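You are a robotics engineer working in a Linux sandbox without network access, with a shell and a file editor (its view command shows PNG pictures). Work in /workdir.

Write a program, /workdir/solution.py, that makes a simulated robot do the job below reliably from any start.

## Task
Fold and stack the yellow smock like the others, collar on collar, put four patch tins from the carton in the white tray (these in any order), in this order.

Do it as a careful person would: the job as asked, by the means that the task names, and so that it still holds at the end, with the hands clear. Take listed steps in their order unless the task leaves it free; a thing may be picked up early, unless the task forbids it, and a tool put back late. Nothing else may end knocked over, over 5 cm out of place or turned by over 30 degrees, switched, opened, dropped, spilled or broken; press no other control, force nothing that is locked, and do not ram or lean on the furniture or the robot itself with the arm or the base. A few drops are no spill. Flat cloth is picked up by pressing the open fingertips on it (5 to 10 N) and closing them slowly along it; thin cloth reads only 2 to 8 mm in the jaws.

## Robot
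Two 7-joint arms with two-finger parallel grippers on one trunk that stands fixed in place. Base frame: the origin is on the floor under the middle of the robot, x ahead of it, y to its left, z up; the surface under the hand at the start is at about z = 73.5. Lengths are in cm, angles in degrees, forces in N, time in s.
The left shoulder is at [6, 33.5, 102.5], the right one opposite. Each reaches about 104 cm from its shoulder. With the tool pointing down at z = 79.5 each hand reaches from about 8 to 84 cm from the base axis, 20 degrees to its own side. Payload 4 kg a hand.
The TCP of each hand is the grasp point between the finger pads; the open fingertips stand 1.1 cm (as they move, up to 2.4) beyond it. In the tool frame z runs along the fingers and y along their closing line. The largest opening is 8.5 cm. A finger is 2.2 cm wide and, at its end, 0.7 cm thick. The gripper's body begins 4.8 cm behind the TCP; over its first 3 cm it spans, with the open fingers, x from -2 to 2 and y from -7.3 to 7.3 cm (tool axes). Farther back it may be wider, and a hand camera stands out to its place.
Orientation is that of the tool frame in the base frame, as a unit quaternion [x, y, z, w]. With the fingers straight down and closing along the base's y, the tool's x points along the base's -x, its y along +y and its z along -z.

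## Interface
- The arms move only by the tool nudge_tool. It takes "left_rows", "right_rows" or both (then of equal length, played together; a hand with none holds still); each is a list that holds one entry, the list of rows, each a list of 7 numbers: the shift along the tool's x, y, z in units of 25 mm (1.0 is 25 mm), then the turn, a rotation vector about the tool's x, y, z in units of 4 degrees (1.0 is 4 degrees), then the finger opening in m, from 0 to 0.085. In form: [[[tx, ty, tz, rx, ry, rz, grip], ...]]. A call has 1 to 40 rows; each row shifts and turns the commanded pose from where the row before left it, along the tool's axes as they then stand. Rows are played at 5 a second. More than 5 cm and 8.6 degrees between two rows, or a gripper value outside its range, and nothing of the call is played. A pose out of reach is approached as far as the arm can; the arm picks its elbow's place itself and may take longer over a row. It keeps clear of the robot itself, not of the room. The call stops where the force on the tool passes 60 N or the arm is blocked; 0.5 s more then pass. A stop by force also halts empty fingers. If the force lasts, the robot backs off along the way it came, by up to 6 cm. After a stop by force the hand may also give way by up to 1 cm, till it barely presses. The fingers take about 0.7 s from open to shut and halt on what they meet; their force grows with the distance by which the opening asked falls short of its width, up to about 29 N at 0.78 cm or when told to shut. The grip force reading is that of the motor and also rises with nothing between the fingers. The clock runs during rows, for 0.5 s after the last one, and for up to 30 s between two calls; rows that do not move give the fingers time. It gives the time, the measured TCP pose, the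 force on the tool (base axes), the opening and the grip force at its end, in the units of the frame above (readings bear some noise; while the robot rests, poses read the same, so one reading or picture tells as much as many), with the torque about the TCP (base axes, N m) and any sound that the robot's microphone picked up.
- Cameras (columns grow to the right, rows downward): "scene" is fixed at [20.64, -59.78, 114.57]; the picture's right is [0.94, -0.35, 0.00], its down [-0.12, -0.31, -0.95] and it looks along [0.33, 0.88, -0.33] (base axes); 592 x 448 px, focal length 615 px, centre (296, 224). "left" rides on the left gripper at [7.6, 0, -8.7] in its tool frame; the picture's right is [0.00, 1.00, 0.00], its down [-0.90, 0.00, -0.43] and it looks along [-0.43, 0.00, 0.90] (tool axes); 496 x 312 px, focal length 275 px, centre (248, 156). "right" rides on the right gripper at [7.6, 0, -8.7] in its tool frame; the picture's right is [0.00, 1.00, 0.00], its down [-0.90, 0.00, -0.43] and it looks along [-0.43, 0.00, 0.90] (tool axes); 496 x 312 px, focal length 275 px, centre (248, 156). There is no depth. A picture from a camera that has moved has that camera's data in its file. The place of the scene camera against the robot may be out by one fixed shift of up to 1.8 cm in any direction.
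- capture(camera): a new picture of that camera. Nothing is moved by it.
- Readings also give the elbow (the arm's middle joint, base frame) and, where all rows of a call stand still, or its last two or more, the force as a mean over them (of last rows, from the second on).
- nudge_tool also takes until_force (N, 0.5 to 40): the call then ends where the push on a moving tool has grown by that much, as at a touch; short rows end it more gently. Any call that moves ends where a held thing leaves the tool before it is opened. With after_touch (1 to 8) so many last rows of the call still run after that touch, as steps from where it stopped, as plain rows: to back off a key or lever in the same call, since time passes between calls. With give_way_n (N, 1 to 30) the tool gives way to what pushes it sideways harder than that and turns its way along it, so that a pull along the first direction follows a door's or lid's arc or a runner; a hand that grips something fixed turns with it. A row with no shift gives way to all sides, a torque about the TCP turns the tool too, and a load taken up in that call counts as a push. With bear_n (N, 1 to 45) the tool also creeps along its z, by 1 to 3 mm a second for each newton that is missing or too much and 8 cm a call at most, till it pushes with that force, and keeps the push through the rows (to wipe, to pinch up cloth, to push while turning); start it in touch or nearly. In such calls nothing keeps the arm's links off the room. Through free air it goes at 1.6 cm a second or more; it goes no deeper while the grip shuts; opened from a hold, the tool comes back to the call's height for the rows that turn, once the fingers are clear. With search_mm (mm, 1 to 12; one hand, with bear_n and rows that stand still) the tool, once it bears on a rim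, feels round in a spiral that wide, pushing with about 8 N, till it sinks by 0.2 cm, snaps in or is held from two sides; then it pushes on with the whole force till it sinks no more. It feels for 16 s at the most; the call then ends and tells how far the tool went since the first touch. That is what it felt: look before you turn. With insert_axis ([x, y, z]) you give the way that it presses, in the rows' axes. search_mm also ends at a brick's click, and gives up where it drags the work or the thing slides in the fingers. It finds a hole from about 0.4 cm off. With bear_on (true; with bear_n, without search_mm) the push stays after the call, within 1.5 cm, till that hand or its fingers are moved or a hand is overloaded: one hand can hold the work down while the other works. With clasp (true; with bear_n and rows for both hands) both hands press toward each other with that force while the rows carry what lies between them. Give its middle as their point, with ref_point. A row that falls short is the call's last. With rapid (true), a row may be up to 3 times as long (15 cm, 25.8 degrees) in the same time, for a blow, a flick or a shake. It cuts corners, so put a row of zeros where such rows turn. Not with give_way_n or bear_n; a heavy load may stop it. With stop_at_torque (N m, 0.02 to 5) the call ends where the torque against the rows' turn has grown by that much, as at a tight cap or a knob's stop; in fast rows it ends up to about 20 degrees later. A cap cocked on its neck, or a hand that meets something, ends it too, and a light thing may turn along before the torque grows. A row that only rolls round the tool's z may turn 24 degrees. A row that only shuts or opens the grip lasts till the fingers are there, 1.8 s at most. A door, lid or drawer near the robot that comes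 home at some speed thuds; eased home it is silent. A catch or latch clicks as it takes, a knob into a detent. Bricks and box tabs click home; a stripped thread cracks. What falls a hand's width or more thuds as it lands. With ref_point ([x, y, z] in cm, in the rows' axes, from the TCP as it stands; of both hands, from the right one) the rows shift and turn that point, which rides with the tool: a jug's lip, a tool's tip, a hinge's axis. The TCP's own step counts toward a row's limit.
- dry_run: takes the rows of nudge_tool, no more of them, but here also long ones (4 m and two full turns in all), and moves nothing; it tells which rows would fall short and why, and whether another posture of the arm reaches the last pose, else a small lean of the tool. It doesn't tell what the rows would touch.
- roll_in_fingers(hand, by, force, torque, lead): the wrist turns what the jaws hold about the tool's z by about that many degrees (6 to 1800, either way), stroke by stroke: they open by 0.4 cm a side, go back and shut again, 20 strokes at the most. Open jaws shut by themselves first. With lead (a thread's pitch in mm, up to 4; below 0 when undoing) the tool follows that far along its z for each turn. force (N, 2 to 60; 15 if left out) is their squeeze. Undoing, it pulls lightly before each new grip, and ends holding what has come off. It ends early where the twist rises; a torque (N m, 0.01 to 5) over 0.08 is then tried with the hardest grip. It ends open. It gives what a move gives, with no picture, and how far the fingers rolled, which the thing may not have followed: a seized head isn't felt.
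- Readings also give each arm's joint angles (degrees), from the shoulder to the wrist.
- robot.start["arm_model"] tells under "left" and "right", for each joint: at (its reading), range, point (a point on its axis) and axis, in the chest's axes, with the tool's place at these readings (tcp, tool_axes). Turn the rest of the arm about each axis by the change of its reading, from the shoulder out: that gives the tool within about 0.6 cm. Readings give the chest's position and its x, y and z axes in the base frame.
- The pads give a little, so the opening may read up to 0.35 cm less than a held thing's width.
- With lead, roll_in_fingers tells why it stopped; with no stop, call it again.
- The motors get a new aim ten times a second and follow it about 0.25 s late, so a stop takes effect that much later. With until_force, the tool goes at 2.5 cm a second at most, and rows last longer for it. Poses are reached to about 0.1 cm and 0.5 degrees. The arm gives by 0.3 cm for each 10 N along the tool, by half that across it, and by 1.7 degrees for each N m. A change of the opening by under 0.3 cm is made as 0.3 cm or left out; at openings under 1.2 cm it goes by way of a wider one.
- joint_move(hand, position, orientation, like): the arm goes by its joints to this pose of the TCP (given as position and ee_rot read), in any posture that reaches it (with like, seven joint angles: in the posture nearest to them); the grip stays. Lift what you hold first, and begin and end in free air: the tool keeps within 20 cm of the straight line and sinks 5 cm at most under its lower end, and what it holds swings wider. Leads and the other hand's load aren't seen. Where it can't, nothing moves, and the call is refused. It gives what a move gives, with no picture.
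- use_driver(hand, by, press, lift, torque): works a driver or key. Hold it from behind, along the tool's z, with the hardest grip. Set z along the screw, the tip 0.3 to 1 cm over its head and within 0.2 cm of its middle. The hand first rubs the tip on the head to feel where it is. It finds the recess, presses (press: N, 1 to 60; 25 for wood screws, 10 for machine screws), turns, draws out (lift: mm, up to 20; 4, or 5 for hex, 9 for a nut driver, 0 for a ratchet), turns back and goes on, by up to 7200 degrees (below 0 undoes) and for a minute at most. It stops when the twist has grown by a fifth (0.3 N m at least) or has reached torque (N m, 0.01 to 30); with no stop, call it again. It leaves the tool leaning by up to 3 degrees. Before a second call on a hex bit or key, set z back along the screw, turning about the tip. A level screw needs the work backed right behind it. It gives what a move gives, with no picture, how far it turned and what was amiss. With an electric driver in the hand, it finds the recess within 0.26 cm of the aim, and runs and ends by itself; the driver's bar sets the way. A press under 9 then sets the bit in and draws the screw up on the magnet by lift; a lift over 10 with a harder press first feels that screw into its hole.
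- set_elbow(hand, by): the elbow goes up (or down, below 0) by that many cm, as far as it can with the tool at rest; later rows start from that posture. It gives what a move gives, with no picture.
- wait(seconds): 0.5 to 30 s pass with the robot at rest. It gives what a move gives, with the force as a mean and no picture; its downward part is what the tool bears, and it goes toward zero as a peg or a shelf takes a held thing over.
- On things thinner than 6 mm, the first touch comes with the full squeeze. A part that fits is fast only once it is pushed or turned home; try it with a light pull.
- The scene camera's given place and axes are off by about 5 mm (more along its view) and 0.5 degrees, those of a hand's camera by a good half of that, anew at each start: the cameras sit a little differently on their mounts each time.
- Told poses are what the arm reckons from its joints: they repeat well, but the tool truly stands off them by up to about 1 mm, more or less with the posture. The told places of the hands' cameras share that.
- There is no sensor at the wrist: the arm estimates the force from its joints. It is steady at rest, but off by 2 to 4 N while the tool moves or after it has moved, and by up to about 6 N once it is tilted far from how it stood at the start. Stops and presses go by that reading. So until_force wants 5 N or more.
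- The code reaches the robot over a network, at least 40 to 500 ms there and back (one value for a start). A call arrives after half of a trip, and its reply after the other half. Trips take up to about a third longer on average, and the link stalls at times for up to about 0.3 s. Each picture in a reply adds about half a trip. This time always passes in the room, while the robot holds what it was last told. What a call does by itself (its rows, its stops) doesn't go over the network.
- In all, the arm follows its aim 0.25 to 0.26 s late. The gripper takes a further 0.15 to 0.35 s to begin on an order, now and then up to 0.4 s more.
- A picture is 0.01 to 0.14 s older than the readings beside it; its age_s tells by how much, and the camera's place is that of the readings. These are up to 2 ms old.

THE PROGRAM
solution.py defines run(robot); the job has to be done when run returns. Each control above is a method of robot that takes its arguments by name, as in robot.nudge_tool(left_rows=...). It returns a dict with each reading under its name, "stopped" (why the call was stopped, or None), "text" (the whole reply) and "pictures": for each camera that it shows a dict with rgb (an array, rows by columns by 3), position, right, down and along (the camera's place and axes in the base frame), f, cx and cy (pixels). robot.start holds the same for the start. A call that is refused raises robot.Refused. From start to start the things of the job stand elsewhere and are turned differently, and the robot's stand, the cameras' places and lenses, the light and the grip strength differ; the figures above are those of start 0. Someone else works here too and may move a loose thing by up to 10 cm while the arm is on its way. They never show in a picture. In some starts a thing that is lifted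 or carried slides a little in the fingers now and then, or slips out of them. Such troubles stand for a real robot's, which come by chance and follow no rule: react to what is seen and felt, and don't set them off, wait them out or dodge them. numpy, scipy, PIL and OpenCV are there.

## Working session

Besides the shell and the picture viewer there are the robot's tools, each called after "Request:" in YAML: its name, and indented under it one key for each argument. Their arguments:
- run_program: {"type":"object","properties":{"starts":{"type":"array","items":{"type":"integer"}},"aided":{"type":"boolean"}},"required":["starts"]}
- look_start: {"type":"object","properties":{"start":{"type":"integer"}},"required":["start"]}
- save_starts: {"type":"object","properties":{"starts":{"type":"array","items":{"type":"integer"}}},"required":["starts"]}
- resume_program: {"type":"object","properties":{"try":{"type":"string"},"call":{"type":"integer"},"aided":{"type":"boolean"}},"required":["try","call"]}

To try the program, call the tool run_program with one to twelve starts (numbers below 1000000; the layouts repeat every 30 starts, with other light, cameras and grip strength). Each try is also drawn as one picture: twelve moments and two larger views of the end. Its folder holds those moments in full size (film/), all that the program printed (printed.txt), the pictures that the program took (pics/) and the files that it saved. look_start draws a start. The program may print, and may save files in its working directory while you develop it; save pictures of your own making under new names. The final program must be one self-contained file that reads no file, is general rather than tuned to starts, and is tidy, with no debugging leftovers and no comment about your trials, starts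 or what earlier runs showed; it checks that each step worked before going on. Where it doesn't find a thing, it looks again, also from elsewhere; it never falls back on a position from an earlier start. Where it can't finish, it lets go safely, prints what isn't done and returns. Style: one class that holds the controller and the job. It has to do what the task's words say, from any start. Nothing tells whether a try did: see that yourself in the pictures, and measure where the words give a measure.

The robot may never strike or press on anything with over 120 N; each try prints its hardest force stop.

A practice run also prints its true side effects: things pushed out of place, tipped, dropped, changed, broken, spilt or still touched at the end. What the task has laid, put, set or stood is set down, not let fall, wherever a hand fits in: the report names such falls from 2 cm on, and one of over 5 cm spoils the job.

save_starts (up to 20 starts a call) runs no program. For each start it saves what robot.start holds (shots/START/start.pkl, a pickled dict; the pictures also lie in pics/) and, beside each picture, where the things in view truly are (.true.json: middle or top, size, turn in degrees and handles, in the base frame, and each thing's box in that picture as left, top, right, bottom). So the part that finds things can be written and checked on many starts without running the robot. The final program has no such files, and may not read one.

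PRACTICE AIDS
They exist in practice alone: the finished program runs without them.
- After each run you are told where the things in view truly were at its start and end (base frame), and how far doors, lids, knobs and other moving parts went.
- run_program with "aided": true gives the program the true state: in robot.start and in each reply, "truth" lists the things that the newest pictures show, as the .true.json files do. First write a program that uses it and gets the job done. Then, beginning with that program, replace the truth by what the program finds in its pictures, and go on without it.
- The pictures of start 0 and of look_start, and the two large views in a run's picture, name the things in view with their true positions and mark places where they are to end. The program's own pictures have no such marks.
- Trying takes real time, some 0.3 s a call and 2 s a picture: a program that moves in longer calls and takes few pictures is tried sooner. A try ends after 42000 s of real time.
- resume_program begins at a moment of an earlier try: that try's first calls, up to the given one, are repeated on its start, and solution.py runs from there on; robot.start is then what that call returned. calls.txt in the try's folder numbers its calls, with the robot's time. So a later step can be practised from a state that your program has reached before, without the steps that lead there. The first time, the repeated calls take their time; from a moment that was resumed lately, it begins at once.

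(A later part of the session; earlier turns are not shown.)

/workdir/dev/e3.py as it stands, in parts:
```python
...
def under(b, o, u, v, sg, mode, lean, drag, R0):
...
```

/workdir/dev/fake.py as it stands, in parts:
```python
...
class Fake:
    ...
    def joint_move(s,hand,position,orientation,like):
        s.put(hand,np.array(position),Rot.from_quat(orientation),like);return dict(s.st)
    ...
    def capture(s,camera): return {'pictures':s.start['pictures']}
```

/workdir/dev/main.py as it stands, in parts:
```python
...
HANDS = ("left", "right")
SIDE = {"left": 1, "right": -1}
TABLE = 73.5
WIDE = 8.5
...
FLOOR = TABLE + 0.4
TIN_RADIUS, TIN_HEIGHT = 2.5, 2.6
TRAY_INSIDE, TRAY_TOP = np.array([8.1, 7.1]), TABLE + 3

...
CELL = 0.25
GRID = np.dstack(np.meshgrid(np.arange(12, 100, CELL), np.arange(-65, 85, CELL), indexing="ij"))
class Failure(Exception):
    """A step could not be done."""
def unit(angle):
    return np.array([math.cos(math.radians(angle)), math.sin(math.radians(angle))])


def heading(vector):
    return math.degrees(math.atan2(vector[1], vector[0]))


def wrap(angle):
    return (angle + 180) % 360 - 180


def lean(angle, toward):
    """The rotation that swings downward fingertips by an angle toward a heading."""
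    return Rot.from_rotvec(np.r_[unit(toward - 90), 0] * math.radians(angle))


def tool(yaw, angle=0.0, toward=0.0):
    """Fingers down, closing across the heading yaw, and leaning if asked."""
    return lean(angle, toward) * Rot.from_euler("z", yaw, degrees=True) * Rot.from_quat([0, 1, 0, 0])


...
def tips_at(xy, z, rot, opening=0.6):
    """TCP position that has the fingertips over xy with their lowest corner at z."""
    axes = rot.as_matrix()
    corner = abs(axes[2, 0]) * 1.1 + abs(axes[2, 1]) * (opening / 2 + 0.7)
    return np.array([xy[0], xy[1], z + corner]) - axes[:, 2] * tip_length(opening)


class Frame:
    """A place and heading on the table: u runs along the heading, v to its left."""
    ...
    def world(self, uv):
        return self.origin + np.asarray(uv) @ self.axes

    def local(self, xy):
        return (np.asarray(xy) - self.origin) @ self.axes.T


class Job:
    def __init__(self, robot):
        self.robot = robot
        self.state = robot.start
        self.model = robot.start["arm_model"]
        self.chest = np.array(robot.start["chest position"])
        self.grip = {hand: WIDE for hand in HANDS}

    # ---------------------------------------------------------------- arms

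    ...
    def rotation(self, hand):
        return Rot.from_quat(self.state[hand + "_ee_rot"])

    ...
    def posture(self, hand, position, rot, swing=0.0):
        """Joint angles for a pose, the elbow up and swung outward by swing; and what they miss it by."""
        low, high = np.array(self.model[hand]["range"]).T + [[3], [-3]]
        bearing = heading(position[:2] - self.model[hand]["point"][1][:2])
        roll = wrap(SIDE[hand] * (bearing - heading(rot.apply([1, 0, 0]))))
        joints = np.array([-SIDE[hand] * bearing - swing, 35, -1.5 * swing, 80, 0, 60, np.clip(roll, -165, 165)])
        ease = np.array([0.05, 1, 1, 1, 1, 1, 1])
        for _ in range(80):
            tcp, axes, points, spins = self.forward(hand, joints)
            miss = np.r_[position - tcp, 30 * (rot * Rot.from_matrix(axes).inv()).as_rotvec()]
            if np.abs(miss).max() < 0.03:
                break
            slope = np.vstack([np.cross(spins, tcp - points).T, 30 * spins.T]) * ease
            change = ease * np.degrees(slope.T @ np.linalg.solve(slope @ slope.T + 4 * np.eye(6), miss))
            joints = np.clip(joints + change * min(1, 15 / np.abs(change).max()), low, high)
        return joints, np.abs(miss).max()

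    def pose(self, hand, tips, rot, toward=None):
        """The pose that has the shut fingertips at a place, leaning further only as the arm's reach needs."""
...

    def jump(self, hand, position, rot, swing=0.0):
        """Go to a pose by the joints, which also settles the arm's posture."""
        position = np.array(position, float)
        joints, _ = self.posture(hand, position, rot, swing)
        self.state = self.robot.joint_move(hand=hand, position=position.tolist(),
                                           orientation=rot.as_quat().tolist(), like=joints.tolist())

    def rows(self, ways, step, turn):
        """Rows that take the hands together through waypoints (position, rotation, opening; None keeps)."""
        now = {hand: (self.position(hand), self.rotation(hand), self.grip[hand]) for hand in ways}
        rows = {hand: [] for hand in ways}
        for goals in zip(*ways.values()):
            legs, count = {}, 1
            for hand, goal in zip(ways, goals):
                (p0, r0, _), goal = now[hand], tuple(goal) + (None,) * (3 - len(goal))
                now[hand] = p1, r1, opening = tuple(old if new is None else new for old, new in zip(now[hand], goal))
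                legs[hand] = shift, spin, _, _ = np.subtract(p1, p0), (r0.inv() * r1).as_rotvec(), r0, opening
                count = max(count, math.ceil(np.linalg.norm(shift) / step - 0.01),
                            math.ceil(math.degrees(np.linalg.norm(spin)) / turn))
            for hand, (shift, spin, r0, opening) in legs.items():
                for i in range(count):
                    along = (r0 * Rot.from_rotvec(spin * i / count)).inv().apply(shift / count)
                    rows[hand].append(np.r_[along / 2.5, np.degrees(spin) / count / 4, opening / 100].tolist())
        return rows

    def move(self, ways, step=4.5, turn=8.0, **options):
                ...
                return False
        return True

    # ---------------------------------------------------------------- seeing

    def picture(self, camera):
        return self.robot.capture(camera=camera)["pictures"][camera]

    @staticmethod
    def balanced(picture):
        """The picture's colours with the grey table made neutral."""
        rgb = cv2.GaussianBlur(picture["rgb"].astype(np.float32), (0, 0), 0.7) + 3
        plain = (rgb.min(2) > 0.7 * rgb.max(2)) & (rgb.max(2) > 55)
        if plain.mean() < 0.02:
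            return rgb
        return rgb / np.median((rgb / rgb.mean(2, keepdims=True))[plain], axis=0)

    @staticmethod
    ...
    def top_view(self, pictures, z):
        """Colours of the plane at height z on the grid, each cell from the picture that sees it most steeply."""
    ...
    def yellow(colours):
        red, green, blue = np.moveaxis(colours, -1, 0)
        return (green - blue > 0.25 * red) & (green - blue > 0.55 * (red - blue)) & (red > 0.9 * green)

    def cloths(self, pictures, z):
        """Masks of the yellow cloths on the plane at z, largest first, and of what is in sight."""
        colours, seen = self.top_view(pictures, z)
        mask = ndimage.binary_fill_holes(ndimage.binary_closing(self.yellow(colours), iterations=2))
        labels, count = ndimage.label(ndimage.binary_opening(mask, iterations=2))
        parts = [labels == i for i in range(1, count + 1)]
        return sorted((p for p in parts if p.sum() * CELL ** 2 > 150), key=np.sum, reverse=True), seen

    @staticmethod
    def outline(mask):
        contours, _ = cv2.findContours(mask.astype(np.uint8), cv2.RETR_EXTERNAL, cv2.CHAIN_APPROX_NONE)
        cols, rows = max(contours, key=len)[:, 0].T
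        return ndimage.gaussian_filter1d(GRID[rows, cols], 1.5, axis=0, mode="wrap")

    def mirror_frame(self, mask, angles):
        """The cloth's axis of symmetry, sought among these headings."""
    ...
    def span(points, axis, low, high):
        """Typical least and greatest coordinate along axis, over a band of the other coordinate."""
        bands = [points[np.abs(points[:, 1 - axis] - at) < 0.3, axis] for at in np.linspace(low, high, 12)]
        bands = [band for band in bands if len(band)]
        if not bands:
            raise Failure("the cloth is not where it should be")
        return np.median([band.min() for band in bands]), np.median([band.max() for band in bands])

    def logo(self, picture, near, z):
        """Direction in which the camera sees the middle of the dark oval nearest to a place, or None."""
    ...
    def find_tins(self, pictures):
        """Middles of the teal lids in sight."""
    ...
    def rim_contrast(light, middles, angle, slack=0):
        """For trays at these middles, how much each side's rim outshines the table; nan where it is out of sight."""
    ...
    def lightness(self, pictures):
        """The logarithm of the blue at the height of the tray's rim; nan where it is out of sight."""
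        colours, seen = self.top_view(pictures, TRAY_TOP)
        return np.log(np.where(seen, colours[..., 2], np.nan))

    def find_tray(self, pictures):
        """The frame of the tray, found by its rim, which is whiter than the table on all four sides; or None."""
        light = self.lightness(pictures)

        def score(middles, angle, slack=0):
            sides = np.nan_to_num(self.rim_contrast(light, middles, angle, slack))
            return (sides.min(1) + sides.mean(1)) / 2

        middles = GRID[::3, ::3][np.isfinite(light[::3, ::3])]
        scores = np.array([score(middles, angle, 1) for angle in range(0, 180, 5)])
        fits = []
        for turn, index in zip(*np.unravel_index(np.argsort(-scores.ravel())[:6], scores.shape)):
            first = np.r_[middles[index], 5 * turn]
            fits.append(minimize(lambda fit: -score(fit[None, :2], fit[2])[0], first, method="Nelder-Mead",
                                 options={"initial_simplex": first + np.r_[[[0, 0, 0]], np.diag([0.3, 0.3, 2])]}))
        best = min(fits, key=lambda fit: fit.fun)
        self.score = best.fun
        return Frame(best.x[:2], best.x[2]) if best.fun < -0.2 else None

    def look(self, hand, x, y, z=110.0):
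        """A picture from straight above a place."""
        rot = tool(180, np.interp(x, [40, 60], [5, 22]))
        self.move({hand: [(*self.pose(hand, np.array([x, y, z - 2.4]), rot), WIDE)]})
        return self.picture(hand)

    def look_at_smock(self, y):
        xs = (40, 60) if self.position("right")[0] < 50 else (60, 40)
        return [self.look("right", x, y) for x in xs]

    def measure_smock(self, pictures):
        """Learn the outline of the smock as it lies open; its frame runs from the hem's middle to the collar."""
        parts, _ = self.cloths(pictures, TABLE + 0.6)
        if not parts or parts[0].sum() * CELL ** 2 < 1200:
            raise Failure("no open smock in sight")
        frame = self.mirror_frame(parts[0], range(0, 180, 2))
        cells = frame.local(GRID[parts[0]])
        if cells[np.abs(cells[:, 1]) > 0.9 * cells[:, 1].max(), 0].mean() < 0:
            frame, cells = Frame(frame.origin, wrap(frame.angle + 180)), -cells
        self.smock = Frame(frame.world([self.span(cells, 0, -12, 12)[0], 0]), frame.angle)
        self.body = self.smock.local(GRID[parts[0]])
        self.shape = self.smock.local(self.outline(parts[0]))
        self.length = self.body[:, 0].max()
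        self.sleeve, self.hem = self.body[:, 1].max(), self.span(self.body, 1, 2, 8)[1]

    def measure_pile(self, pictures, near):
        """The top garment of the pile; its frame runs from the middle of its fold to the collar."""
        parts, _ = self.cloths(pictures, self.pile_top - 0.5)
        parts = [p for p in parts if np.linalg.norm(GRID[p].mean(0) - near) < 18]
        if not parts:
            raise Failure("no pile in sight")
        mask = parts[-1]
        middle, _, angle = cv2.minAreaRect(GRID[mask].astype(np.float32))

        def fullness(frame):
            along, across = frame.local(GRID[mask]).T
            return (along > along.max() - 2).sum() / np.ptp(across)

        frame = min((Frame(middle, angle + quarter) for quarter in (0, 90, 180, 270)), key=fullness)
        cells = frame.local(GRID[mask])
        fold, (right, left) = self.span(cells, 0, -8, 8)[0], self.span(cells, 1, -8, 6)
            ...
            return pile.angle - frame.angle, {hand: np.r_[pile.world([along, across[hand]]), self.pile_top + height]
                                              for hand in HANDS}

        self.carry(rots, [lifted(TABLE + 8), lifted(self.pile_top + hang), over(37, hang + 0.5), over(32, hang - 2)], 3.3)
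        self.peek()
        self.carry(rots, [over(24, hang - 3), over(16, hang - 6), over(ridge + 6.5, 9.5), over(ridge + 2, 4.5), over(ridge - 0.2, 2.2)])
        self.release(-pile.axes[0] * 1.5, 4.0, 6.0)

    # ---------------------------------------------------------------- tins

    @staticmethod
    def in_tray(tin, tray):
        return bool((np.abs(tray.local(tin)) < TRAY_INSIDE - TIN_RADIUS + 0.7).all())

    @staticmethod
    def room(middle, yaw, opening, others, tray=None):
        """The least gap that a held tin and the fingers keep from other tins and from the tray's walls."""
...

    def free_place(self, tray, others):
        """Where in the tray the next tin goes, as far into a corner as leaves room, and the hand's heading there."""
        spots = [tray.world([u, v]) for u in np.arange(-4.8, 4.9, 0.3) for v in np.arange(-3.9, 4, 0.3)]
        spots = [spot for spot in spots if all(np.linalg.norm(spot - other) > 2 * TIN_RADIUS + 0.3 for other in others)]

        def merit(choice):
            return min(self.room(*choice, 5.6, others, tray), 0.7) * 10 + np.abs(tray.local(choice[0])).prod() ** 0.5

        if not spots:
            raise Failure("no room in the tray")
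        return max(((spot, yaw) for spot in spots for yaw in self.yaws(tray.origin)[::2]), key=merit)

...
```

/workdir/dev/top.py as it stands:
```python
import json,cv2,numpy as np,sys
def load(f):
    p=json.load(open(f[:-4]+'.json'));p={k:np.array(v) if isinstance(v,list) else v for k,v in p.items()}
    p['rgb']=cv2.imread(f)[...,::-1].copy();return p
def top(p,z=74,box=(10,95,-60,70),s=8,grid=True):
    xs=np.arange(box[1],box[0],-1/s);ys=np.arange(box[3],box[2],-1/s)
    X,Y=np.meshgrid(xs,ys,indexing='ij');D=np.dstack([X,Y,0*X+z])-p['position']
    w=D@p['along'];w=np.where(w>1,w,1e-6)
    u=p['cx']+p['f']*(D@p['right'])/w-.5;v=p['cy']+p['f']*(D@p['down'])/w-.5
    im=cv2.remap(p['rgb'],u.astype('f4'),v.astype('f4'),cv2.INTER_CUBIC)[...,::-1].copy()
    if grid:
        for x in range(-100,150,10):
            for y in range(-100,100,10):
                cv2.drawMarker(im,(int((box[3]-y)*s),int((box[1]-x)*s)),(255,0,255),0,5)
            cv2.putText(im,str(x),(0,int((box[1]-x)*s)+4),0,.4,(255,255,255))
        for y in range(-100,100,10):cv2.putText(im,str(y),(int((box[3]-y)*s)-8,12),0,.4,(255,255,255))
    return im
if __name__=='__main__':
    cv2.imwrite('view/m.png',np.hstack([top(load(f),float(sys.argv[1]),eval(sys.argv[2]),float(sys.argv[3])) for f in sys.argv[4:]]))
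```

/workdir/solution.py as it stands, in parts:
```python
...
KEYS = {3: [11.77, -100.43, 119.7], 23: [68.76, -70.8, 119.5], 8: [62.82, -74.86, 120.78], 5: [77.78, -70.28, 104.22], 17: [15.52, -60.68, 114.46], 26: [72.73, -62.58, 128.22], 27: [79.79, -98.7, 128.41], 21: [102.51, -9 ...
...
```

```bash
cd /workdir; python3 - <<'P'
s=open('dev/main.py').read()

# jump / go
a=s.index("    def jump(self");b=s.index("    def rows(self")
s=s[:a]+'''    def jump(self, hand, position, rot, swing=0.0):
        """Go to a pose by the joints, which also settles the arm's posture."""
        position = np.array(position, float)
        for tried in (swing, swing + 20, swing - 20):
            try:
                self.state = self.robot.joint_move(hand=hand, position=position.tolist(), orientation=rot.as_quat().tolist(),
                                                   like=self.posture(hand, position, rot, tried).tolist())
            except self.robot.Refused:
                continue
            if np.linalg.norm(self.position(hand) - position) < 1.5:
                return
        if not self.move({hand: [(position, rot)]}):
            raise Failure("the %s hand cannot get to its place" % hand)

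    def go(self, hand, position, rot):
        """Go through free air to a pose: straight where the wrist need not turn far, else by the joints."""
        if (rot * self.rotation(hand).inv()).magnitude() > 2 or not self.move({hand: [(position, rot)]}):
            self.jump(hand, position, rot)

    def rise(self, by):
        """Lift both hands, then open them wide."""
        self.move({hand: [self.pose(hand, self.tips(hand) + [0, 0, by], self.rotation(hand)), (None, None, WIDE)]
                   for hand in HANDS})

'''+s[b:]
s=s.replace('''swung outward by swing; and what they miss it by."""''','''swung outward by swing."""''').replace("        return joints, np.abs(miss).max()\n","        return joints\n")

a=s.index("    def look(self")
s=s[:a]+'''    def look(self, hand, x, y, z=110.0):
        """A picture from straight above a place."""
        self.go(hand, *self.pose(hand, np.array([x, y, z - 2.4]), tool(180, np.interp(x, [40, 60], [5, 22]))))
        return self.picture(hand)

    def search(self, what, find, hand, rounds):
        """Look from one round of places after another, till the pictures so far show the thing."""
        pictures = []
        for places in rounds:
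            places = sorted(places, key=lambda place: np.linalg.norm(self.position(hand)[:2] - place[:2]))
            pictures += [self.look(hand, *place) for place in places]
            found = find(pictures)
            if found is not None:
                return found
        raise Failure("%s is not in sight" % what)

    def see_smock(self, y, least):
        """The mask of the smock on the table, which covers at least that area, looked for at y first."""
        def find(pictures):
            return next((mask for mask in self.cloths(pictures, TABLE + 0.7) if mask.sum() * CELL ** 2 > least
                         and not (self.pile and np.linalg.norm(GRID[mask].mean(0) - self.pile.world([12, 0])) < 18)), None)

        return self.search("the smock", find, "right", [[(40, across), (60, across)] for across in (y, -32, 2)])

    def see_pile(self, near, z, offsets):
        """The mask of the garment that lies at height z near a place, looked at from the offsets given."""
        def find(pictures):
            return next((mask for mask in self.cloths(pictures, z) if np.linalg.norm(GRID[mask].mean(0) - near) < 18), None)

        rounds = [[(near[0] + dx, near[1] + dy, 113) for dx, dy in places]
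                  for places in (offsets, [(0, 12), (0, -12)], [(14, 0)])]
        return self.search("the pile", find, "left", rounds)

    def measure_smock(self, y):
        """Learn the outline of the smock as it lies open; its frame runs from the hem's middle to the collar."""
        self.mask = self.see_smock(y, 1200)
        frame = self.mirror_frame(self.mask, range(0, 180, 2))
        cells = frame.local(GRID[self.mask])
        if cells[np.abs(cells[:, 1]) > 0.9 * cells[:, 1].max(), 0].mean() < 0:
            frame, cells = Frame(frame.origin, wrap(frame.angle + 180)), -cells
        self.smock = Frame(frame.world([self.span(cells, 0, -12, 12)[0], 0]), frame.angle)
        self.body = self.smock.local(GRID[self.mask])
        self.shape = self.smock.local(self.outline(self.mask))
        self.length = self.body[:, 0].max()
        self.sleeve, self.hem = self.body[:, 1].max(), self.span(self.body, 1, 2, 8)[1]

    def track_smock(self, guess):
        """Look at the smock again and fit the part of its outline that is still unfolded."""
        self.rise(8)
        self.go("left", np.r_[self.pile.world([16, 0]), 113], tool(180, 5))
        middle = guess.world([self.length / 2, 0])
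        self.mask = self.see_smock(middle[1], 750)
        tree = cKDTree(self.outline(self.mask))
        fits = [least_squares(lambda fit: tree.query(Frame(fit[:2], fit[2]).world(self.shape))[0],
                              np.r_[origin + guess.axes[1] * off, guess.angle], loss="soft_l1", f_scale=0.3)
                for origin in (guess.origin, guess.origin + GRID[self.mask].mean(0) - middle) for off in (-4, 0, 4)]
        best = min(fits, key=lambda fit: fit.cost)
        self.misfit = best.fun.mean()
        if best.fun.mean() > 1.5:
            raise Failure("the smock lies rumpled")
        self.smock = Frame(best.x[:2], wrap(best.x[2]))

    def smock_unmoved(self):
        """Whether the hands, hovering over the smock, see its edges where they were."""
        colours, seen = self.top_view([self.picture(hand) for hand in HANDS], TABLE + 0.9)
        depth = ndimage.distance_transform_edt(self.mask) + ndimage.distance_transform_edt(~self.mask)
        beside_edges = seen & (np.abs(depth * CELL - 1.6) < 0.3)
        self.agree = (self.yellow(colours) == self.mask)[beside_edges].mean()
        return self.agree > 0.3

    def measure_pile(self, near):
        """The top garment of the pile; its frame runs from the middle of its fold to the collar."""
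        mask = self.see_pile(near, self.pile_top - 0.5, [(4, -2)])
        middle, _, angle = cv2.minAreaRect(GRID[mask].astype(np.float32))

        def fullness(frame):
            along, across = frame.local(GRID[mask]).T
            return (along > along.max() - 2).sum() / np.ptp(across)

        frame = min((Frame(middle, angle + quarter) for quarter in (0, 90, 180, 270)), key=fullness)
        cells = frame.local(GRID[mask])
        fold, (right, left) = self.span(cells, 0, -8, 8)[0], self.span(cells, 1, -8, 6)
        self.pile = Frame(frame.world([fold, (left + right) / 2]), wrap(frame.angle))
        self.pile_size = np.array([cells[:, 0].max() - fold, left - right]) + CELL

    def find_pile(self):
        """Find the pile, take its height from two sights of the badge on top, and measure it."""
        def find(pictures):
            cloth = ndimage.binary_fill_holes(self.yellow(self.top_view(pictures, TABLE + 0.6)[0]))
            depth = ndimage.distance_transform_edt(cloth & ~ndimage.binary_dilation(self.mask, iterations=12)) * CELL
            return GRID[depth > depth.max() - 1.5].mean(0) if depth.max() > 7 else None

        x, y = middle = self.search("the pile", find, "left", [[(42, 36, 112)], [(42, 18), (42, 54)], [(60, 36)]])
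        self.pile_top = TABLE + 7
        for ahead in (10, 4):
            views = [self.look("left", x + ahead, y + side) for side in (9, -11)]
            rays = [self.logo(view, middle, TABLE + 6) for view in views]
            if all(ray is not None for ray in rays):
                reach = np.linalg.lstsq(np.c_[rays[0], -rays[1]], views[1]["position"] - views[0]["position"], rcond=None)[0]
                *middle, self.pile_top = views[0]["position"] + reach[0] * rays[0]
                break
        self.measure_pile(np.array(middle))

    def survey(self):
        """Bring both arms into their working posture, then find and measure the smock and its pile."""
        self.move({hand: [(np.r_[self.position(hand)[:2], 108],)] for hand in HANDS})
        self.jump("left", (42, 36, 112), tool(180, 5))
        self.jump("right", (40, -12, 110), tool(180, 5))
        self.measure_smock(-12)
        y = self.smock.world([self.length / 2, 0])[1]
        if abs(y + 12) > 3:
            self.measure_smock(y)
        self.find_pile()

    # ---------------------------------------------------------------- cloth

    def holds_cloth(self):
        return all(self.state[hand + "_opening"] > 0.08 for hand in HANDS)

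    def pinch(self, spots, rots, surface, opening, force, swing=0.0):
        """Press the open fingertips of both hands on the cloth and close them along it; tells whether both hold it."""
        def above(height):
            return {hand: [(tips_at(spots[hand], surface + height, rots[hand], opening), rots[hand], opening)]
                    for hand in HANDS}

        for hand, elbow in (("right", swing), ("left", 0.0)):
            self.jump(hand, *self.pose(hand, np.r_[spots[hand], TABLE + 14], rots[hand]), elbow)
        if not self.smock_unmoved() or not self.move(above(1.3)):
            return False
        self.move(above(-0.6), step=0.5, until_force=5)
        self.move({hand: [(None, None, opening / 2), (None, None, 0)] for hand in HANDS}, bear_n=force)
        if not self.holds_cloth():
            self.release(np.zeros(2), opening)
        return self.grip["left"] == 0

    def carry(self, rots, stations, step=2.5):
        """Take the held cloth through stations: (turn since the pinch, each hand's fingertips)."""
        while stations:
            ways = {hand: [self.pose(hand, tips[hand], Rot.from_euler("z", turn, degrees=True) * rots[hand])
                           for turn, tips in stations] for hand in HANDS}
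            if self.move(ways, step=step):
                return
            if self.state["stopped"]:
                raise Failure("a hand was stopped while it held the smock")
            gaps = [sum(np.linalg.norm(self.tips(hand) - tips[hand]) for hand in HANDS) for _, tips in stations]
            stations = stations[np.argmin(gaps) + 1:]

    def release(self, away, opening=3.0, rise=4.0):
        self.move({hand: [(None, None, opening), self.pose(hand, self.tips(hand) + np.r_[away, rise], self.rotation(hand))]
                   for hand in HANDS})

    def fold_side(self, side, v, drag):
        """Lift the crease at v till the side hangs from it, then draw it down outward so that the side goes under.

        The smock is dragged outward by drag. If its collar points away from the pile's, it is lifted whole and
        turned round on the way. Gives where it should lie afterwards, or None if it was not picked up.
        """
        start = self.smock
        turning = abs(wrap(start.angle - self.pile.angle)) > 90
        laid = Frame(start.world([0, side * drag]), start.angle)
        if turning:
            laid = Frame([25.5, max(-33, start.world([self.length / 2, 0])[1] - 20) + v], 0)
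        shoulder = self.span(self.body, 0, side * v - 0.5, side * v + 0.5)[1]
        ends = {"left": np.array([2.5, side * (v + self.TAPER / 2)]), "right": np.array([shoulder - 2.8, side * (v - self.TAPER / 2)])}
        spots = {hand: start.world(ends[hand]) for hand in HANDS}
        far = max(HANDS, key=lambda hand: spots[hand][0])
        ahead = heading(spots[far] - sum(spots.values()) / 2)
        rots = {"left": tool(180 + start.angle), "right": tool(180 + ahead)}
        rots[far] = lean(15, ahead) * rots[far]
        rots = {hand: self.pose(hand, np.r_[spots[hand], TABLE], rots[hand], ahead)[1] for hand in HANDS}

        def station(frame, out, sleeve_height, hem_height=None):
            heights = {"left": hem_height or sleeve_height, "right": sleeve_height}
            return frame.angle - start.angle, {hand: np.r_[frame.world(ends[hand] + [0, side * out]), TABLE + heights[hand]]
                                               for hand in HANDS}

        sleeve, hem = self.sleeve - v, self.hem - v
        lay = [station(laid, *place) for place in (
            (-drag - sleeve - 7, sleeve + 1.5, hem + 4.5), (4 - drag - sleeve, sleeve - 3, hem + 1.5),
            (-drag / 2 - 4, 8, min(hem - 2.3, 5.5)), (-2, 3.3, 2.6), (0, 0.9, 0.9))]
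        rightmost = min(tips["right"][1] for _, tips in lay)
        if not self.pinch(spots, rots, TABLE + 0.2, 4.0, 7, float(np.clip(-2 * (rightmost + 6), 0, 32))):
            return None
        way = [station(start, -1, 3)]
        if turning:
            middle, hang = sum(ends.values()) / 2, self.sleeve + v
            first = np.array([45, start.world(middle - [0, side * 12])[1]])
            last = np.array([43, laid.world(middle - [0, side * (hang + drag)])[1]])
            for part in np.linspace(0, 1, 9):
                turned = Frame([0, 0], start.angle + (laid.angle - start.angle) % 360 * part)
                way.append(station(Frame(first + (last - first) * part - turned.world(middle), turned.angle), 0, hang + 2.5))
            self.carry(rots, way, 4)
            way = [station(laid, -out * hang - drag, height * hang) for out, height in ((0.82, 0.9), (0.55, 0.72), (0.42, 0.6))]
        self.carry(rots, way + lay[:1], 3)
        self.peek()
        self.carry(rots, lay[1:])
        self.release(side * laid.axes[1] * 2)
        return Frame(laid.world([0, side * 1.5]), laid.angle)

    def tuck(self, side, v, drag):
        """Fold one side under at v, again if some of it still shows beyond; gives where its edge then lies."""
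        self.shape = self.shape[side * self.shape[:, 1] < v - 2]
        for _ in range(3):
            laid = self.fold_side(side, v, drag)
            self.track_smock(laid or self.smock)
            cells = self.smock.local(GRID[self.mask]) * [1, side]
            edges = [self.span(cells, 1, u, u + 8)[1] for u in range(2, 35, 8)]
            self.tucked(side, v, drag, laid)
            if laid and max(edges) < v + 2:
                return np.mean(edges)
            drag = min(drag, 2) if laid else drag
        raise Failure("a side of the smock does not stay folded")

    def fold(self):
        """Fold both sides under, to a strip a little narrower than the pile, as its ends widen when it hangs.

        The drag of the second fold rolls the first one outward by half as much, so the first is made deeper.
        """
        self.survey()
        half = (self.pile_size[1] - self.SPREAD) / 2
        side, drag = (-1, 4) if abs(wrap(self.smock.angle - self.pile.angle)) > 90 else (1, 6.5)
        edge = self.tuck(side, half - self.DEEPER, drag)
        self.tuck(-side, half + 0.1, float(np.clip(2 * (half - edge) - 1, 0, 6)))

    def lay_on_pile(self):
        """Lift the strip by its middle, so that it hangs in half, and draw it down onto the pile.

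        Tells whether it was picked up.
        """
        pile, cells = self.pile, self.smock.local(GRID[self.mask])
        hem, chest = (np.array([u + 4, np.mean(self.span(cells, 1, u, u + 8))]) for u in (3, 30))
        frame = Frame(self.smock.world(hem - (chest - hem) * hem[0] / (chest - hem)[0]), self.smock.angle + heading(chest - hem))
        u = self.length - self.pile_size[0] - self.LONGER
        right, left = self.span(frame.local(GRID[self.mask]), 1, u - 4, u + 4)
        across = {"left": left - self.INSET, "right": right + self.INSET}
        spots = {hand: frame.world([u, across[hand]]) for hand in HANDS}
        rots = {"left": tool(frame.angle - 90, 12, frame.angle - 90), "right": tool(frame.angle - 90, 18, frame.angle + 90)}
        rots = {hand: self.pose(hand, np.r_[spots[hand], TABLE], rots[hand], frame.angle - 90)[1] for hand in HANDS}
        ridge = WIDE / 2 - 0.3
        hang = u - ridge

        def lifted(height):
            return 0, {hand: np.r_[spots[hand], height] for hand in HANDS}

        def over(along, height, slack=0.0):
            return pile.angle - frame.angle, {hand: np.r_[pile.world([along, across[hand] - SIDE[hand] * slack / 2]),
                                                          self.pile_top + height] for hand in HANDS}

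        if not self.pinch(spots, rots, TABLE + 0.6, WIDE, self.FORCE):
            return False
        self.carry(rots, [lifted(TABLE + 8)], 3.3)
        self.note("held", [self.state[h + "_opening"] for h in HANDS])
        if not self.holds_cloth():
            self.carry(rots, [lifted(TABLE + 1.5)])
            self.release(np.zeros(2), 6.0)
            return False
        rolled = {hand: lean(self.ROLL, frame.angle - 90 * SIDE[hand]) * rots[hand] for hand in HANDS}
        self.carry(rolled, [lifted(self.pile_top + hang), over(37, hang + 0.5, self.SLACK), over(32, hang - 2, self.SLACK)], 3.3)
        self.peek()
        if not self.holds_cloth():
            raise Failure("the smock slipped out of a hand")
        self.carry(rolled, [over(24, hang - 3, self.SLACK), over(16, hang - 6, self.SLACK), over(ridge + 6.5, 9.5, self.SLACK)])
        self.carry(rots, [over(ridge + 2, 4.5), over(ridge - 0.2, 2.2)])
        self.release(-pile.axes[0] * 1.5, 4.0, 6.0)
        return True

    def stack(self):
        """Fold the strip in half onto the pile, and see how its edges lie on the pile's."""
        for _ in range(3):
            self.measure_pile(self.pile.world([12, 0]))
            if self.lay_on_pile():
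                break
            self.track_smock(self.smock)
        else:
            raise Failure("the folded smock cannot be picked up")
        self.rise(8)
        self.go("right", np.array([38, -25, 105]), tool(180, 5))
        cells = self.pile.local(GRID[self.see_pile(self.pile.world([12, 0]), self.pile_top + 2.3, [(-2, 11), (-2, -11)])])
        length, width = self.pile_size
        off = np.abs(np.r_[cells.min(0), cells.max(0)] - [0, -width / 2, length, width / 2]).max()
        self.stacked(cells, off)
        if off > 8:
            raise Failure("the smock does not lie on the pile")
        if off > 3:
            print("The smock is on the pile, but not neatly: an edge is %.1f cm out." % off)

'''+s[s.index("    # ---------------------------------------------------------------- tins"):s.index("    def free_place(self")]+'''    def free_place(self, tray, others, margin):
        """Where in the tray the next tin goes, as far into a corner as leaves the margin, and the hand's heading there."""
        spots = [tray.world([u, v]) for u in np.arange(-4.8, 4.9, 0.3) for v in np.arange(-3.9, 4, 0.3)]
        spots = [spot for spot in spots if all(np.linalg.norm(spot - other) > 2 * TIN_RADIUS + 0.3 for other in others)]

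        def merit(choice):
            return min(self.room(*choice, 5.6, others, tray), margin) * 10 + np.abs(tray.local(choice[0])).prod() ** 0.5

        if not spots:
            raise Failure("there is no room in the tray")
        return max(((spot, yaw) for spot in spots for yaw in self.yaws(tray.origin)[::2]), key=merit)

    @staticmethod
    def over_tin(place, yaw, height):
        """The left hand's pose around a tin at a place, with the fingertips that high over the floor it stands on."""
        rot = tool(180 + yaw, 20, yaw)
        return tips_at(place, FLOOR + height, rot, 2 * TIN_RADIUS) - np.r_[unit(yaw) * 0.2, 0], rot

    def holds_tin(self):
        return abs(self.state["left_opening"] - 2 * TIN_RADIUS + 0.1) < 0.45

    def see_tins(self, ys):
        """The tray and all tins, looked for from these places along the table first."""
        def find(pictures):
            tins, tray = self.find_tins(pictures), self.find_tray(pictures)
            return (tins, tray) if tray and len(tins) + self.holds_tin() >= TINS else None

        rounds = [[(65, y, 104) for y in ys], [(60, 58, 108), (66, 20, 108)], [(72, 40, 104), (50, 5, 108), (48, 66, 108)]]
        return self.search("the tray or a tin", find, "left", rounds)

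    def take_tin(self, tin, others):
        """Pick up a tin and lift it just clear of the rims; tells whether it is held."""
        yaws = self.yaws(tin)
        yaw = max(yaws, key=lambda yaw: min(self.room(tin, yaw, 7.0, others), 2.0) - abs(yaw - yaws.mean()) / 200)
        self.go("left", *self.over_tin(tin, yaw, 11))
        tin = next((spot for spot in self.find_tins([self.picture("left")]) if np.linalg.norm(spot - tin) < 1.5), None)
        if tin is None:
            return False
        self.move({"left": [(*self.over_tin(tin, yaw, CLEAR), 7.0)]})
        if self.move({"left": [self.over_tin(tin, yaw, LOW)]}, step=0.8, until_force=8):
            self.move({"left": [(None, None, 4.3)] * 2})
            if not self.holds_tin():
                self.move({"left": [(None, None, 7.0)]})
        self.move({"left": [self.over_tin(tin, yaw, CLEAR)]}, step=2.5)
        return self.holds_tin()

    def put_tin(self, tray, others):
        """Carry the held tin low over the table and set it down in the tray, unless it slips out on the way."""
        for margin in (0.7, 1.0, 1.5):
            place, yaw = self.free_place(tray, others, margin)
            self.move({"left": [self.over_tin(place, yaw, CLEAR)]}, step=2.5)
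            if not self.holds_tin():
                return
            sides = self.rim_contrast(self.lightness([self.picture("left")]), tray.origin[None], tray.angle, 1)
            self.note("rim", sides.round(2).tolist())
            if not (sides < -9).any():
                goal = self.over_tin(place, yaw, LOW - 0.1)
                self.move({"left": [goal]}, step=0.6, until_force=6)
                self.note("down", (self.position("left")[2] - goal[0][2]).round(2), self.state["left_opening"])
                if self.position("left")[2] < goal[0][2] + 1.7:
                    self.move({"left": [(None, None, 5.7)] * 2})
                    return
            self.move({"left": [self.over_tin(place, yaw, 9)]}, step=2.5)
            others, tray = self.see_tins([tray.origin[1]])
        raise Failure("a tin finds no place in the tray")

    def fill_tray(self):
        """Move tins, the nearest first, till four are seen in the tray."""
        ys = (25, 50)
        for _ in range(3 * TINS):
            tins, tray = self.see_tins(ys)
            waiting = [tin for tin in tins if not self.in_tray(tin, tray)]
            self.note("tray", tray.origin.round(1), round(tray.angle), len(tins), len(waiting))
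            if len(tins) - len(waiting) >= TINS:
                return
            tin = min(waiting, key=lambda tin: np.linalg.norm(tin - tray.origin))
            others = [other for other in tins if other is not tin]
            if self.take_tin(tin, others):
                self.put_tin(tray, others)
            self.move({"left": [(self.position("left") + [0, 0, 7],), (None, None, WIDE)]}, step=2.5)
            ys = (np.mean(waiting, axis=0)[1], tray.origin[1])
        raise Failure("the tins do not stay in the tray")

    # ---------------------------------------------------------------- the job

    def withdraw(self):
        """Set down whatever the hands still hold, and lift them clear."""
        holding = [hand for hand in HANDS if self.state[hand + "_opening"] > self.grip[hand] + 0.08 and self.grip[hand] < 5]
        if holding:
            self.move({hand: [(tips_at(self.tips(hand), TABLE + 1, self.rotation(hand)),)] for hand in holding}, until_force=8)
            self.move({hand: [(None, None, 5.7)] * 2 for hand in holding})
        for hand in HANDS:
            self.move({hand: [(np.r_[self.position(hand)[:2], max(self.position(hand)[2], 100)],)]})

    def run(self):
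        steps = [("folding the smock", self.fold), ("stacking it on the pile", self.stack),
                 ("putting four tins in the tray", self.fill_tray)]
        try:
            while steps:
                steps[0][1]()
                steps.pop(0)
        except (Failure, self.robot.Refused) as reason:
            print("Stopped because %s. Not done: %s." % (reason, ", ".join(name for name, _ in steps)))
        self.withdraw()


def run(robot):
    Job(robot).run()
'''
s=s.replace('''TIN_RADIUS, TIN_HEIGHT = 2.5, 2.6
''','''TINS, TIN_RADIUS, TIN_HEIGHT = 4, 2.5, 2.6
LOW, CLEAR = 0.6, 4.6
''')
s=s.replace('''        self.grip = {hand: WIDE for hand in HANDS}
''','''        self.grip = {hand: WIDE for hand in HANDS}
        self.pile = None
''')
a=s.index("    def cloths(self");b=s.index("    @staticmethod\n    def outline")
s=s[:a]+'''    def cloths(self, pictures, z):
        """Masks of the yellow cloths that are wholly in sight on the plane at z, largest first."""
        colours, seen = self.top_view(pictures, z)
        mask = ndimage.binary_fill_holes(ndimage.binary_closing(self.yellow(colours), iterations=2))
        labels, count = ndimage.label(ndimage.binary_opening(mask, iterations=2))
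        parts = [part for part in (labels == i for i in range(1, count + 1)) if part.sum() * CELL ** 2 > 150]
        whole = [part for part in parts if seen[ndimage.binary_dilation(part, iterations=2) & ~part].mean() > 0.96]
        return sorted(whole, key=np.sum, reverse=True)

'''+s[b:]
s=s.replace("        self.score = best.fun\n","")
open('dev/main.py','w').write(s)
P
cat > dev/dbg.py <<'P'


import time
class Dbg(Job):
    TAPER, SPREAD, DEEPER, LONGER, INSET, FORCE, ROLL, SLACK = 0.5, 1.4, 2.0, 0.6, 4, 10, 0, 0

    def move(self, ways, **kw):
        t, c = time.time(), self.state["clock"]
        ok = super().move(ways, **kw)
        L = self.state
        self.log(f"[{L['clock']:.1f} +{L['clock']-c:.1f}s real {time.time()-t:.0f}]", *[f"{h[0]}{np.round(L[h+'_position'],1).tolist()} F{L[h+'_contact_force']} o{L[h+'_opening']} J{np.round(L[h+'_joint angles']).astype(int).tolist()}" for h in ways], L.get("sound") or "")
        if not ok and "until_force" not in kw:
            self.note("SHORT", L["clock"], L["stopped"], *[l[:230] for l in L["text"].split("\n") if "reach" in l])
        return ok

    def jump(self, hand, *a, **k):
        c = self.state["clock"]
        super().jump(hand, *a, **k)
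        self.log("jump", hand, round(self.state["clock"] - c, 1), self.state[hand + "_joint angles"], self.state["stopped"])

    def note(self, *a):
        self.log('NOTE', *a)

    def log(self, *a):
        with open("log.txt", "a") as f:
            print(*a, file=f)

    def picture(self, cam):
        r = self.robot.capture(camera=cam)
        for x in things(r):
            if x["name"] == "yellow rain smock":
                self.true = x
        return r["pictures"][cam]

    def tell(self, frame):
        x = getattr(self, "true", None)
        return x and (np.round(frame.local(np.array(x["own_corners"] + [x["neck"]])[:, :2]), 1).tolist(), x["top_z"])

    def peek(self):
        self.picture("scene")

    def smock_unmoved(self):
        r = super().smock_unmoved()
        self.note("agree", round(self.agree, 2))
        return r

    def survey(self):
        super().survey()
        self.note("pile", self.pile.origin.round(1), round(self.pile.angle), self.pile_size.round(1), round(self.pile_top, 1))

    def tucked(self, side, v, drag, laid):
        cells = self.smock.local(GRID[self.mask])
        self.note("fold", side, round(v, 1), "d", round(drag, 1), np.round([self.span(cells, 1, a, a + 8) for a in (2, 18, 34)], 1).tolist(), "fit", round(self.misfit, 2), laid and laid.local(self.smock.origin).round(1), "TRUE", self.tell(self.smock))

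    def stacked(self, cells, off):
        c = self.pile.world([12, 0])
        self.note("packet u", cells[:, 0].min().round(1), cells[:, 0].max().round(1), "v", np.round([self.span(cells, 1, a, a + 3) for a in (1, 9, 17)], 1).tolist(), "max", cells[:, 1].min().round(1), cells[:, 1].max().round(1), "off", round(off, 1), "TRUE", self.tell(self.pile))
        np.save("packet.npy", np.r_[self.pile.origin, self.pile.angle, self.pile_top, self.pile_size])
        self.look("left", c[0] + 4, c[1], 113)
        self.go("right", np.array([45, c[1] - 35, 100]), tool(270, 10, 90))
        self.move({"right": [((c[0], c[1] - 27, 88), tool(270, 65, 90))]})
        self.picture("right"); self.picture("scene")
        self.move({"right": [((45, c[1] - 35, 100), tool(270, 10, 90)), ((38, -25, 105), tool(180, 5))]})

def things(r):
    t = r.get("truth") or []
    return t["things"] if isinstance(t, dict) else t

def layout(robot):
    x = [x for x in things(robot.start) if x["name"] == "yellow rain smock"][0]
    key = np.r_[x["neck"][:2], x["centre"][:2], robot.start["left_position"]]
    return min(KEYS, key=lambda k: np.linalg.norm(KEYS[k] - key))
P
cat > dev/mk.sh <<'P'
#!/bin/bash
cd /workdir
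python3 - <<'Q' > dev/keys.py
import pickle,glob,json
K={}
for n in range(30):
    st=pickle.load(open(f'shots/{n}/start.pkl','rb'))
    x=[x for f in glob.glob(f'shots/{n}/**/*.true.json',recursive=True) for x in json.load(open(f))['things'] if x['name']=='yellow rain smock'][0]
    K[n]=x['neck'][:2]+x['centre'][:2]+list(st['left_position'])
print("KEYS =",K)
Q
sed '/^def run(robot)/,$d' dev/main.py | cat - dev/dbg.py dev/keys.py $1 > solution.py
python3 -c "import solution"
P
cat > dev/h4.py <<'P'
A, B, C, D, E = {}, dict(FORCE=16, INSET=3.5), dict(SLACK=3), dict(ROLL=15), dict(INSET=2.5)
VAR = {0: A, 8: A, 7: B, 24: B, 10: C, 4: C, 15: C, 17: D, 5: D, 18: E, 6: E, 25: A}
def run(robot):
    j = Dbg(robot)
    n = layout(robot)
    j.__dict__.update(VAR.get(n, {}))
    j.note("layout", n, VAR.get(n))
    j.run()
P
bash dev/mk.sh dev/h4.py; python3 - <<'P'
import sys;sys.path.insert(0,'/workdir')
import solution as S,numpy as np
K=np.array(list(S.KEYS.values()));D=np.linalg.norm(K[:,None]-K,axis=2)+np.eye(30)*99;print(D.min(),K[:3])
D=np.linalg.norm(K[:,None,:4]-K[:,:4],axis=2)+np.eye(30)*99;print(np.sort(D.min(1))[:10])
P
```

```text
1.5066187308008607 [[ 73.3   -8.3   51.    -7.1   52.93  53.46 100.54]
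 [ 73.4  -11.2   51.   -12.    45.05  30.43 103.17]
 [ 73.4   -2.2   51.    -2.    41.83  34.76 107.47]]
[0.  0.  0.  0.  0.1 0.1 0.1 0.1 0.2 0.2]
```

```bash
cd /workdir; cat > dev/t_replay.py <<'P'
# whole flow on recorded pictures (nearest view of the current phase) with the kinematic stand-in
from fake import *
import solution as S,glob,os
from top import load
os.chdir('/tmp')
run,n=sys.argv[1],int(sys.argv[2])
d=f'/workdir/runs/{run}_start{n}/pics/'
files=sorted(glob.glob(d+'*.png'));sc=[os.path.basename(f)[:3] for f in files if 'scene' in f]
class R(Fake):
    Refused=KeyError
    phase=0;tin=0
    def nudge_tool(s,left_rows=None,right_rows=None,**k):
        super().nudge_tool(left_rows,right_rows)
        for h,r in(('left',left_rows),('right',right_rows)):
            if r:
                g=r[0][-1][6]*100;s.st[h+'_opening']=.4 if g==0 else 4.9 if abs(g-4.3)<.01 else g
        if left_rows and abs(left_rows[0][-1][6]-.057)<1e-6:s.tin+=1
        if 'bear_n' in k:s.phase+=1
        s.st['clock']+=1
        return dict(s.st)
    def capture(s,camera):
        if camera=='scene':return {'pictures':s.start['pictures']}
        lo,hi=sc[s.phase],sc[s.phase+1]
        P=[load(f) for f in files if lo<os.path.basename(f)[:3]<hi and 'scene' not in f]
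        p=s.st[camera+'_position']+Rot.from_quat(s.st[camera+'_ee_rot']).apply([7.6,0,-8.7])
        if s.phase==3 and p[0]>57:
            P=[load(f) for f in files if os.path.basename(f)[:3]>hi and 'left' in f];P=[q for q in P if abs(q['position'][2]-114.6)<3 and q['position'][1]<53][s.tin:s.tin+1]
        return {'pictures':{camera:min(P,key=lambda q:np.linalg.norm(q['position']-p))}}
r=R(n);j=S.Dbg(r);j.log=lambda*a:a[0]=='NOTE' and print(*a[1:]);j.__dict__.update(eval(sys.argv[3]) if len(sys.argv)>3 else {});j.run();print(r.notes[:5],len(r.notes))
P
python3 dev/t_replay.py 010 12 "dict(ROLL=15,SLACK=3)" 2>&1 | cut -c1-220; python3 dev/t_replay.py 010 22 2>&1 | cut -c1-220 | grep -v "^rim\|^down"
```

```text
pile [26.1 24.5] -8 [24.8 22.2] 80.4
agree 1.0
fold 1 8.4 d 6.5 [[-17.9, 8.8], [-18.2, 8.7], [-26.7, 8.5]] fit 0.13 [0.4 0.2] TRUE None
agree 1.0
fold -1 10.5 d 2.5 [[-10.8, 11.0], [-10.7, 11.3], [-11.0, 11.1]] fit 0.18 [-0.  -0.7] TRUE None
agree 1.0
held [0.4, 0.4]
packet u -1.2 25.4 v [[-10.8, 11.6], [-10.8, 11.9], [-10.8, 12.5]] max -10.9 12.6 off 1.6 TRUE None
tray [71.1 40.5] 98 4 4
rim [[0.5, 0.48, 0.44, 0.5]]
down -0.0 4.9
tray [71.1 40.5] 98 4 3
rim [[0.49, 0.5, 0.46, 0.5]]
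down -0.0 4.9
tray [71.2 40.6] 98 4 2
rim [[0.48, 0.5, 0.42, 0.5]]
down -0.0 4.9
tray [71.1 40.6] 98 4 1
rim [[0.49, 0.5, 0.47, 0.5]]
down -0.0 4.9
tray [71.1 40.6] 98 4 0
[] 0
pile [26.5 29.7] 8 [24.9 22.3] 80.4
agree 1.0
fold -1 8.4 d 4 [[-8.7, 18.0], [-8.6, 18.1], [-9.0, 26.7]] fit 0.13 [0.1 0.2] TRUE None
agree 1.0
fold 1 10.5 d 2.4 [[-11.0, 11.2], [-11.9, 10.8], [-12.6, 11.0]] fit 0.16 [0.1 1.8] TRUE None
agree 1.0
held [0.4, 0.4]
packet u -1.4 25.2 v [[-12.1, 11.0], [-12.5, 11.5], [-13.1, 12.4]] max -13.2 12.5 off 2.1 TRUE None
tray [72.9 55.2] 117 4 4
tray [72.8 55.2] 117 4 3
tray [72.8 55.1] 116 4 2
tray [72.9 55.2] 116 4 1
tray [72.9 55.2] 117 4 0
[] 0
```

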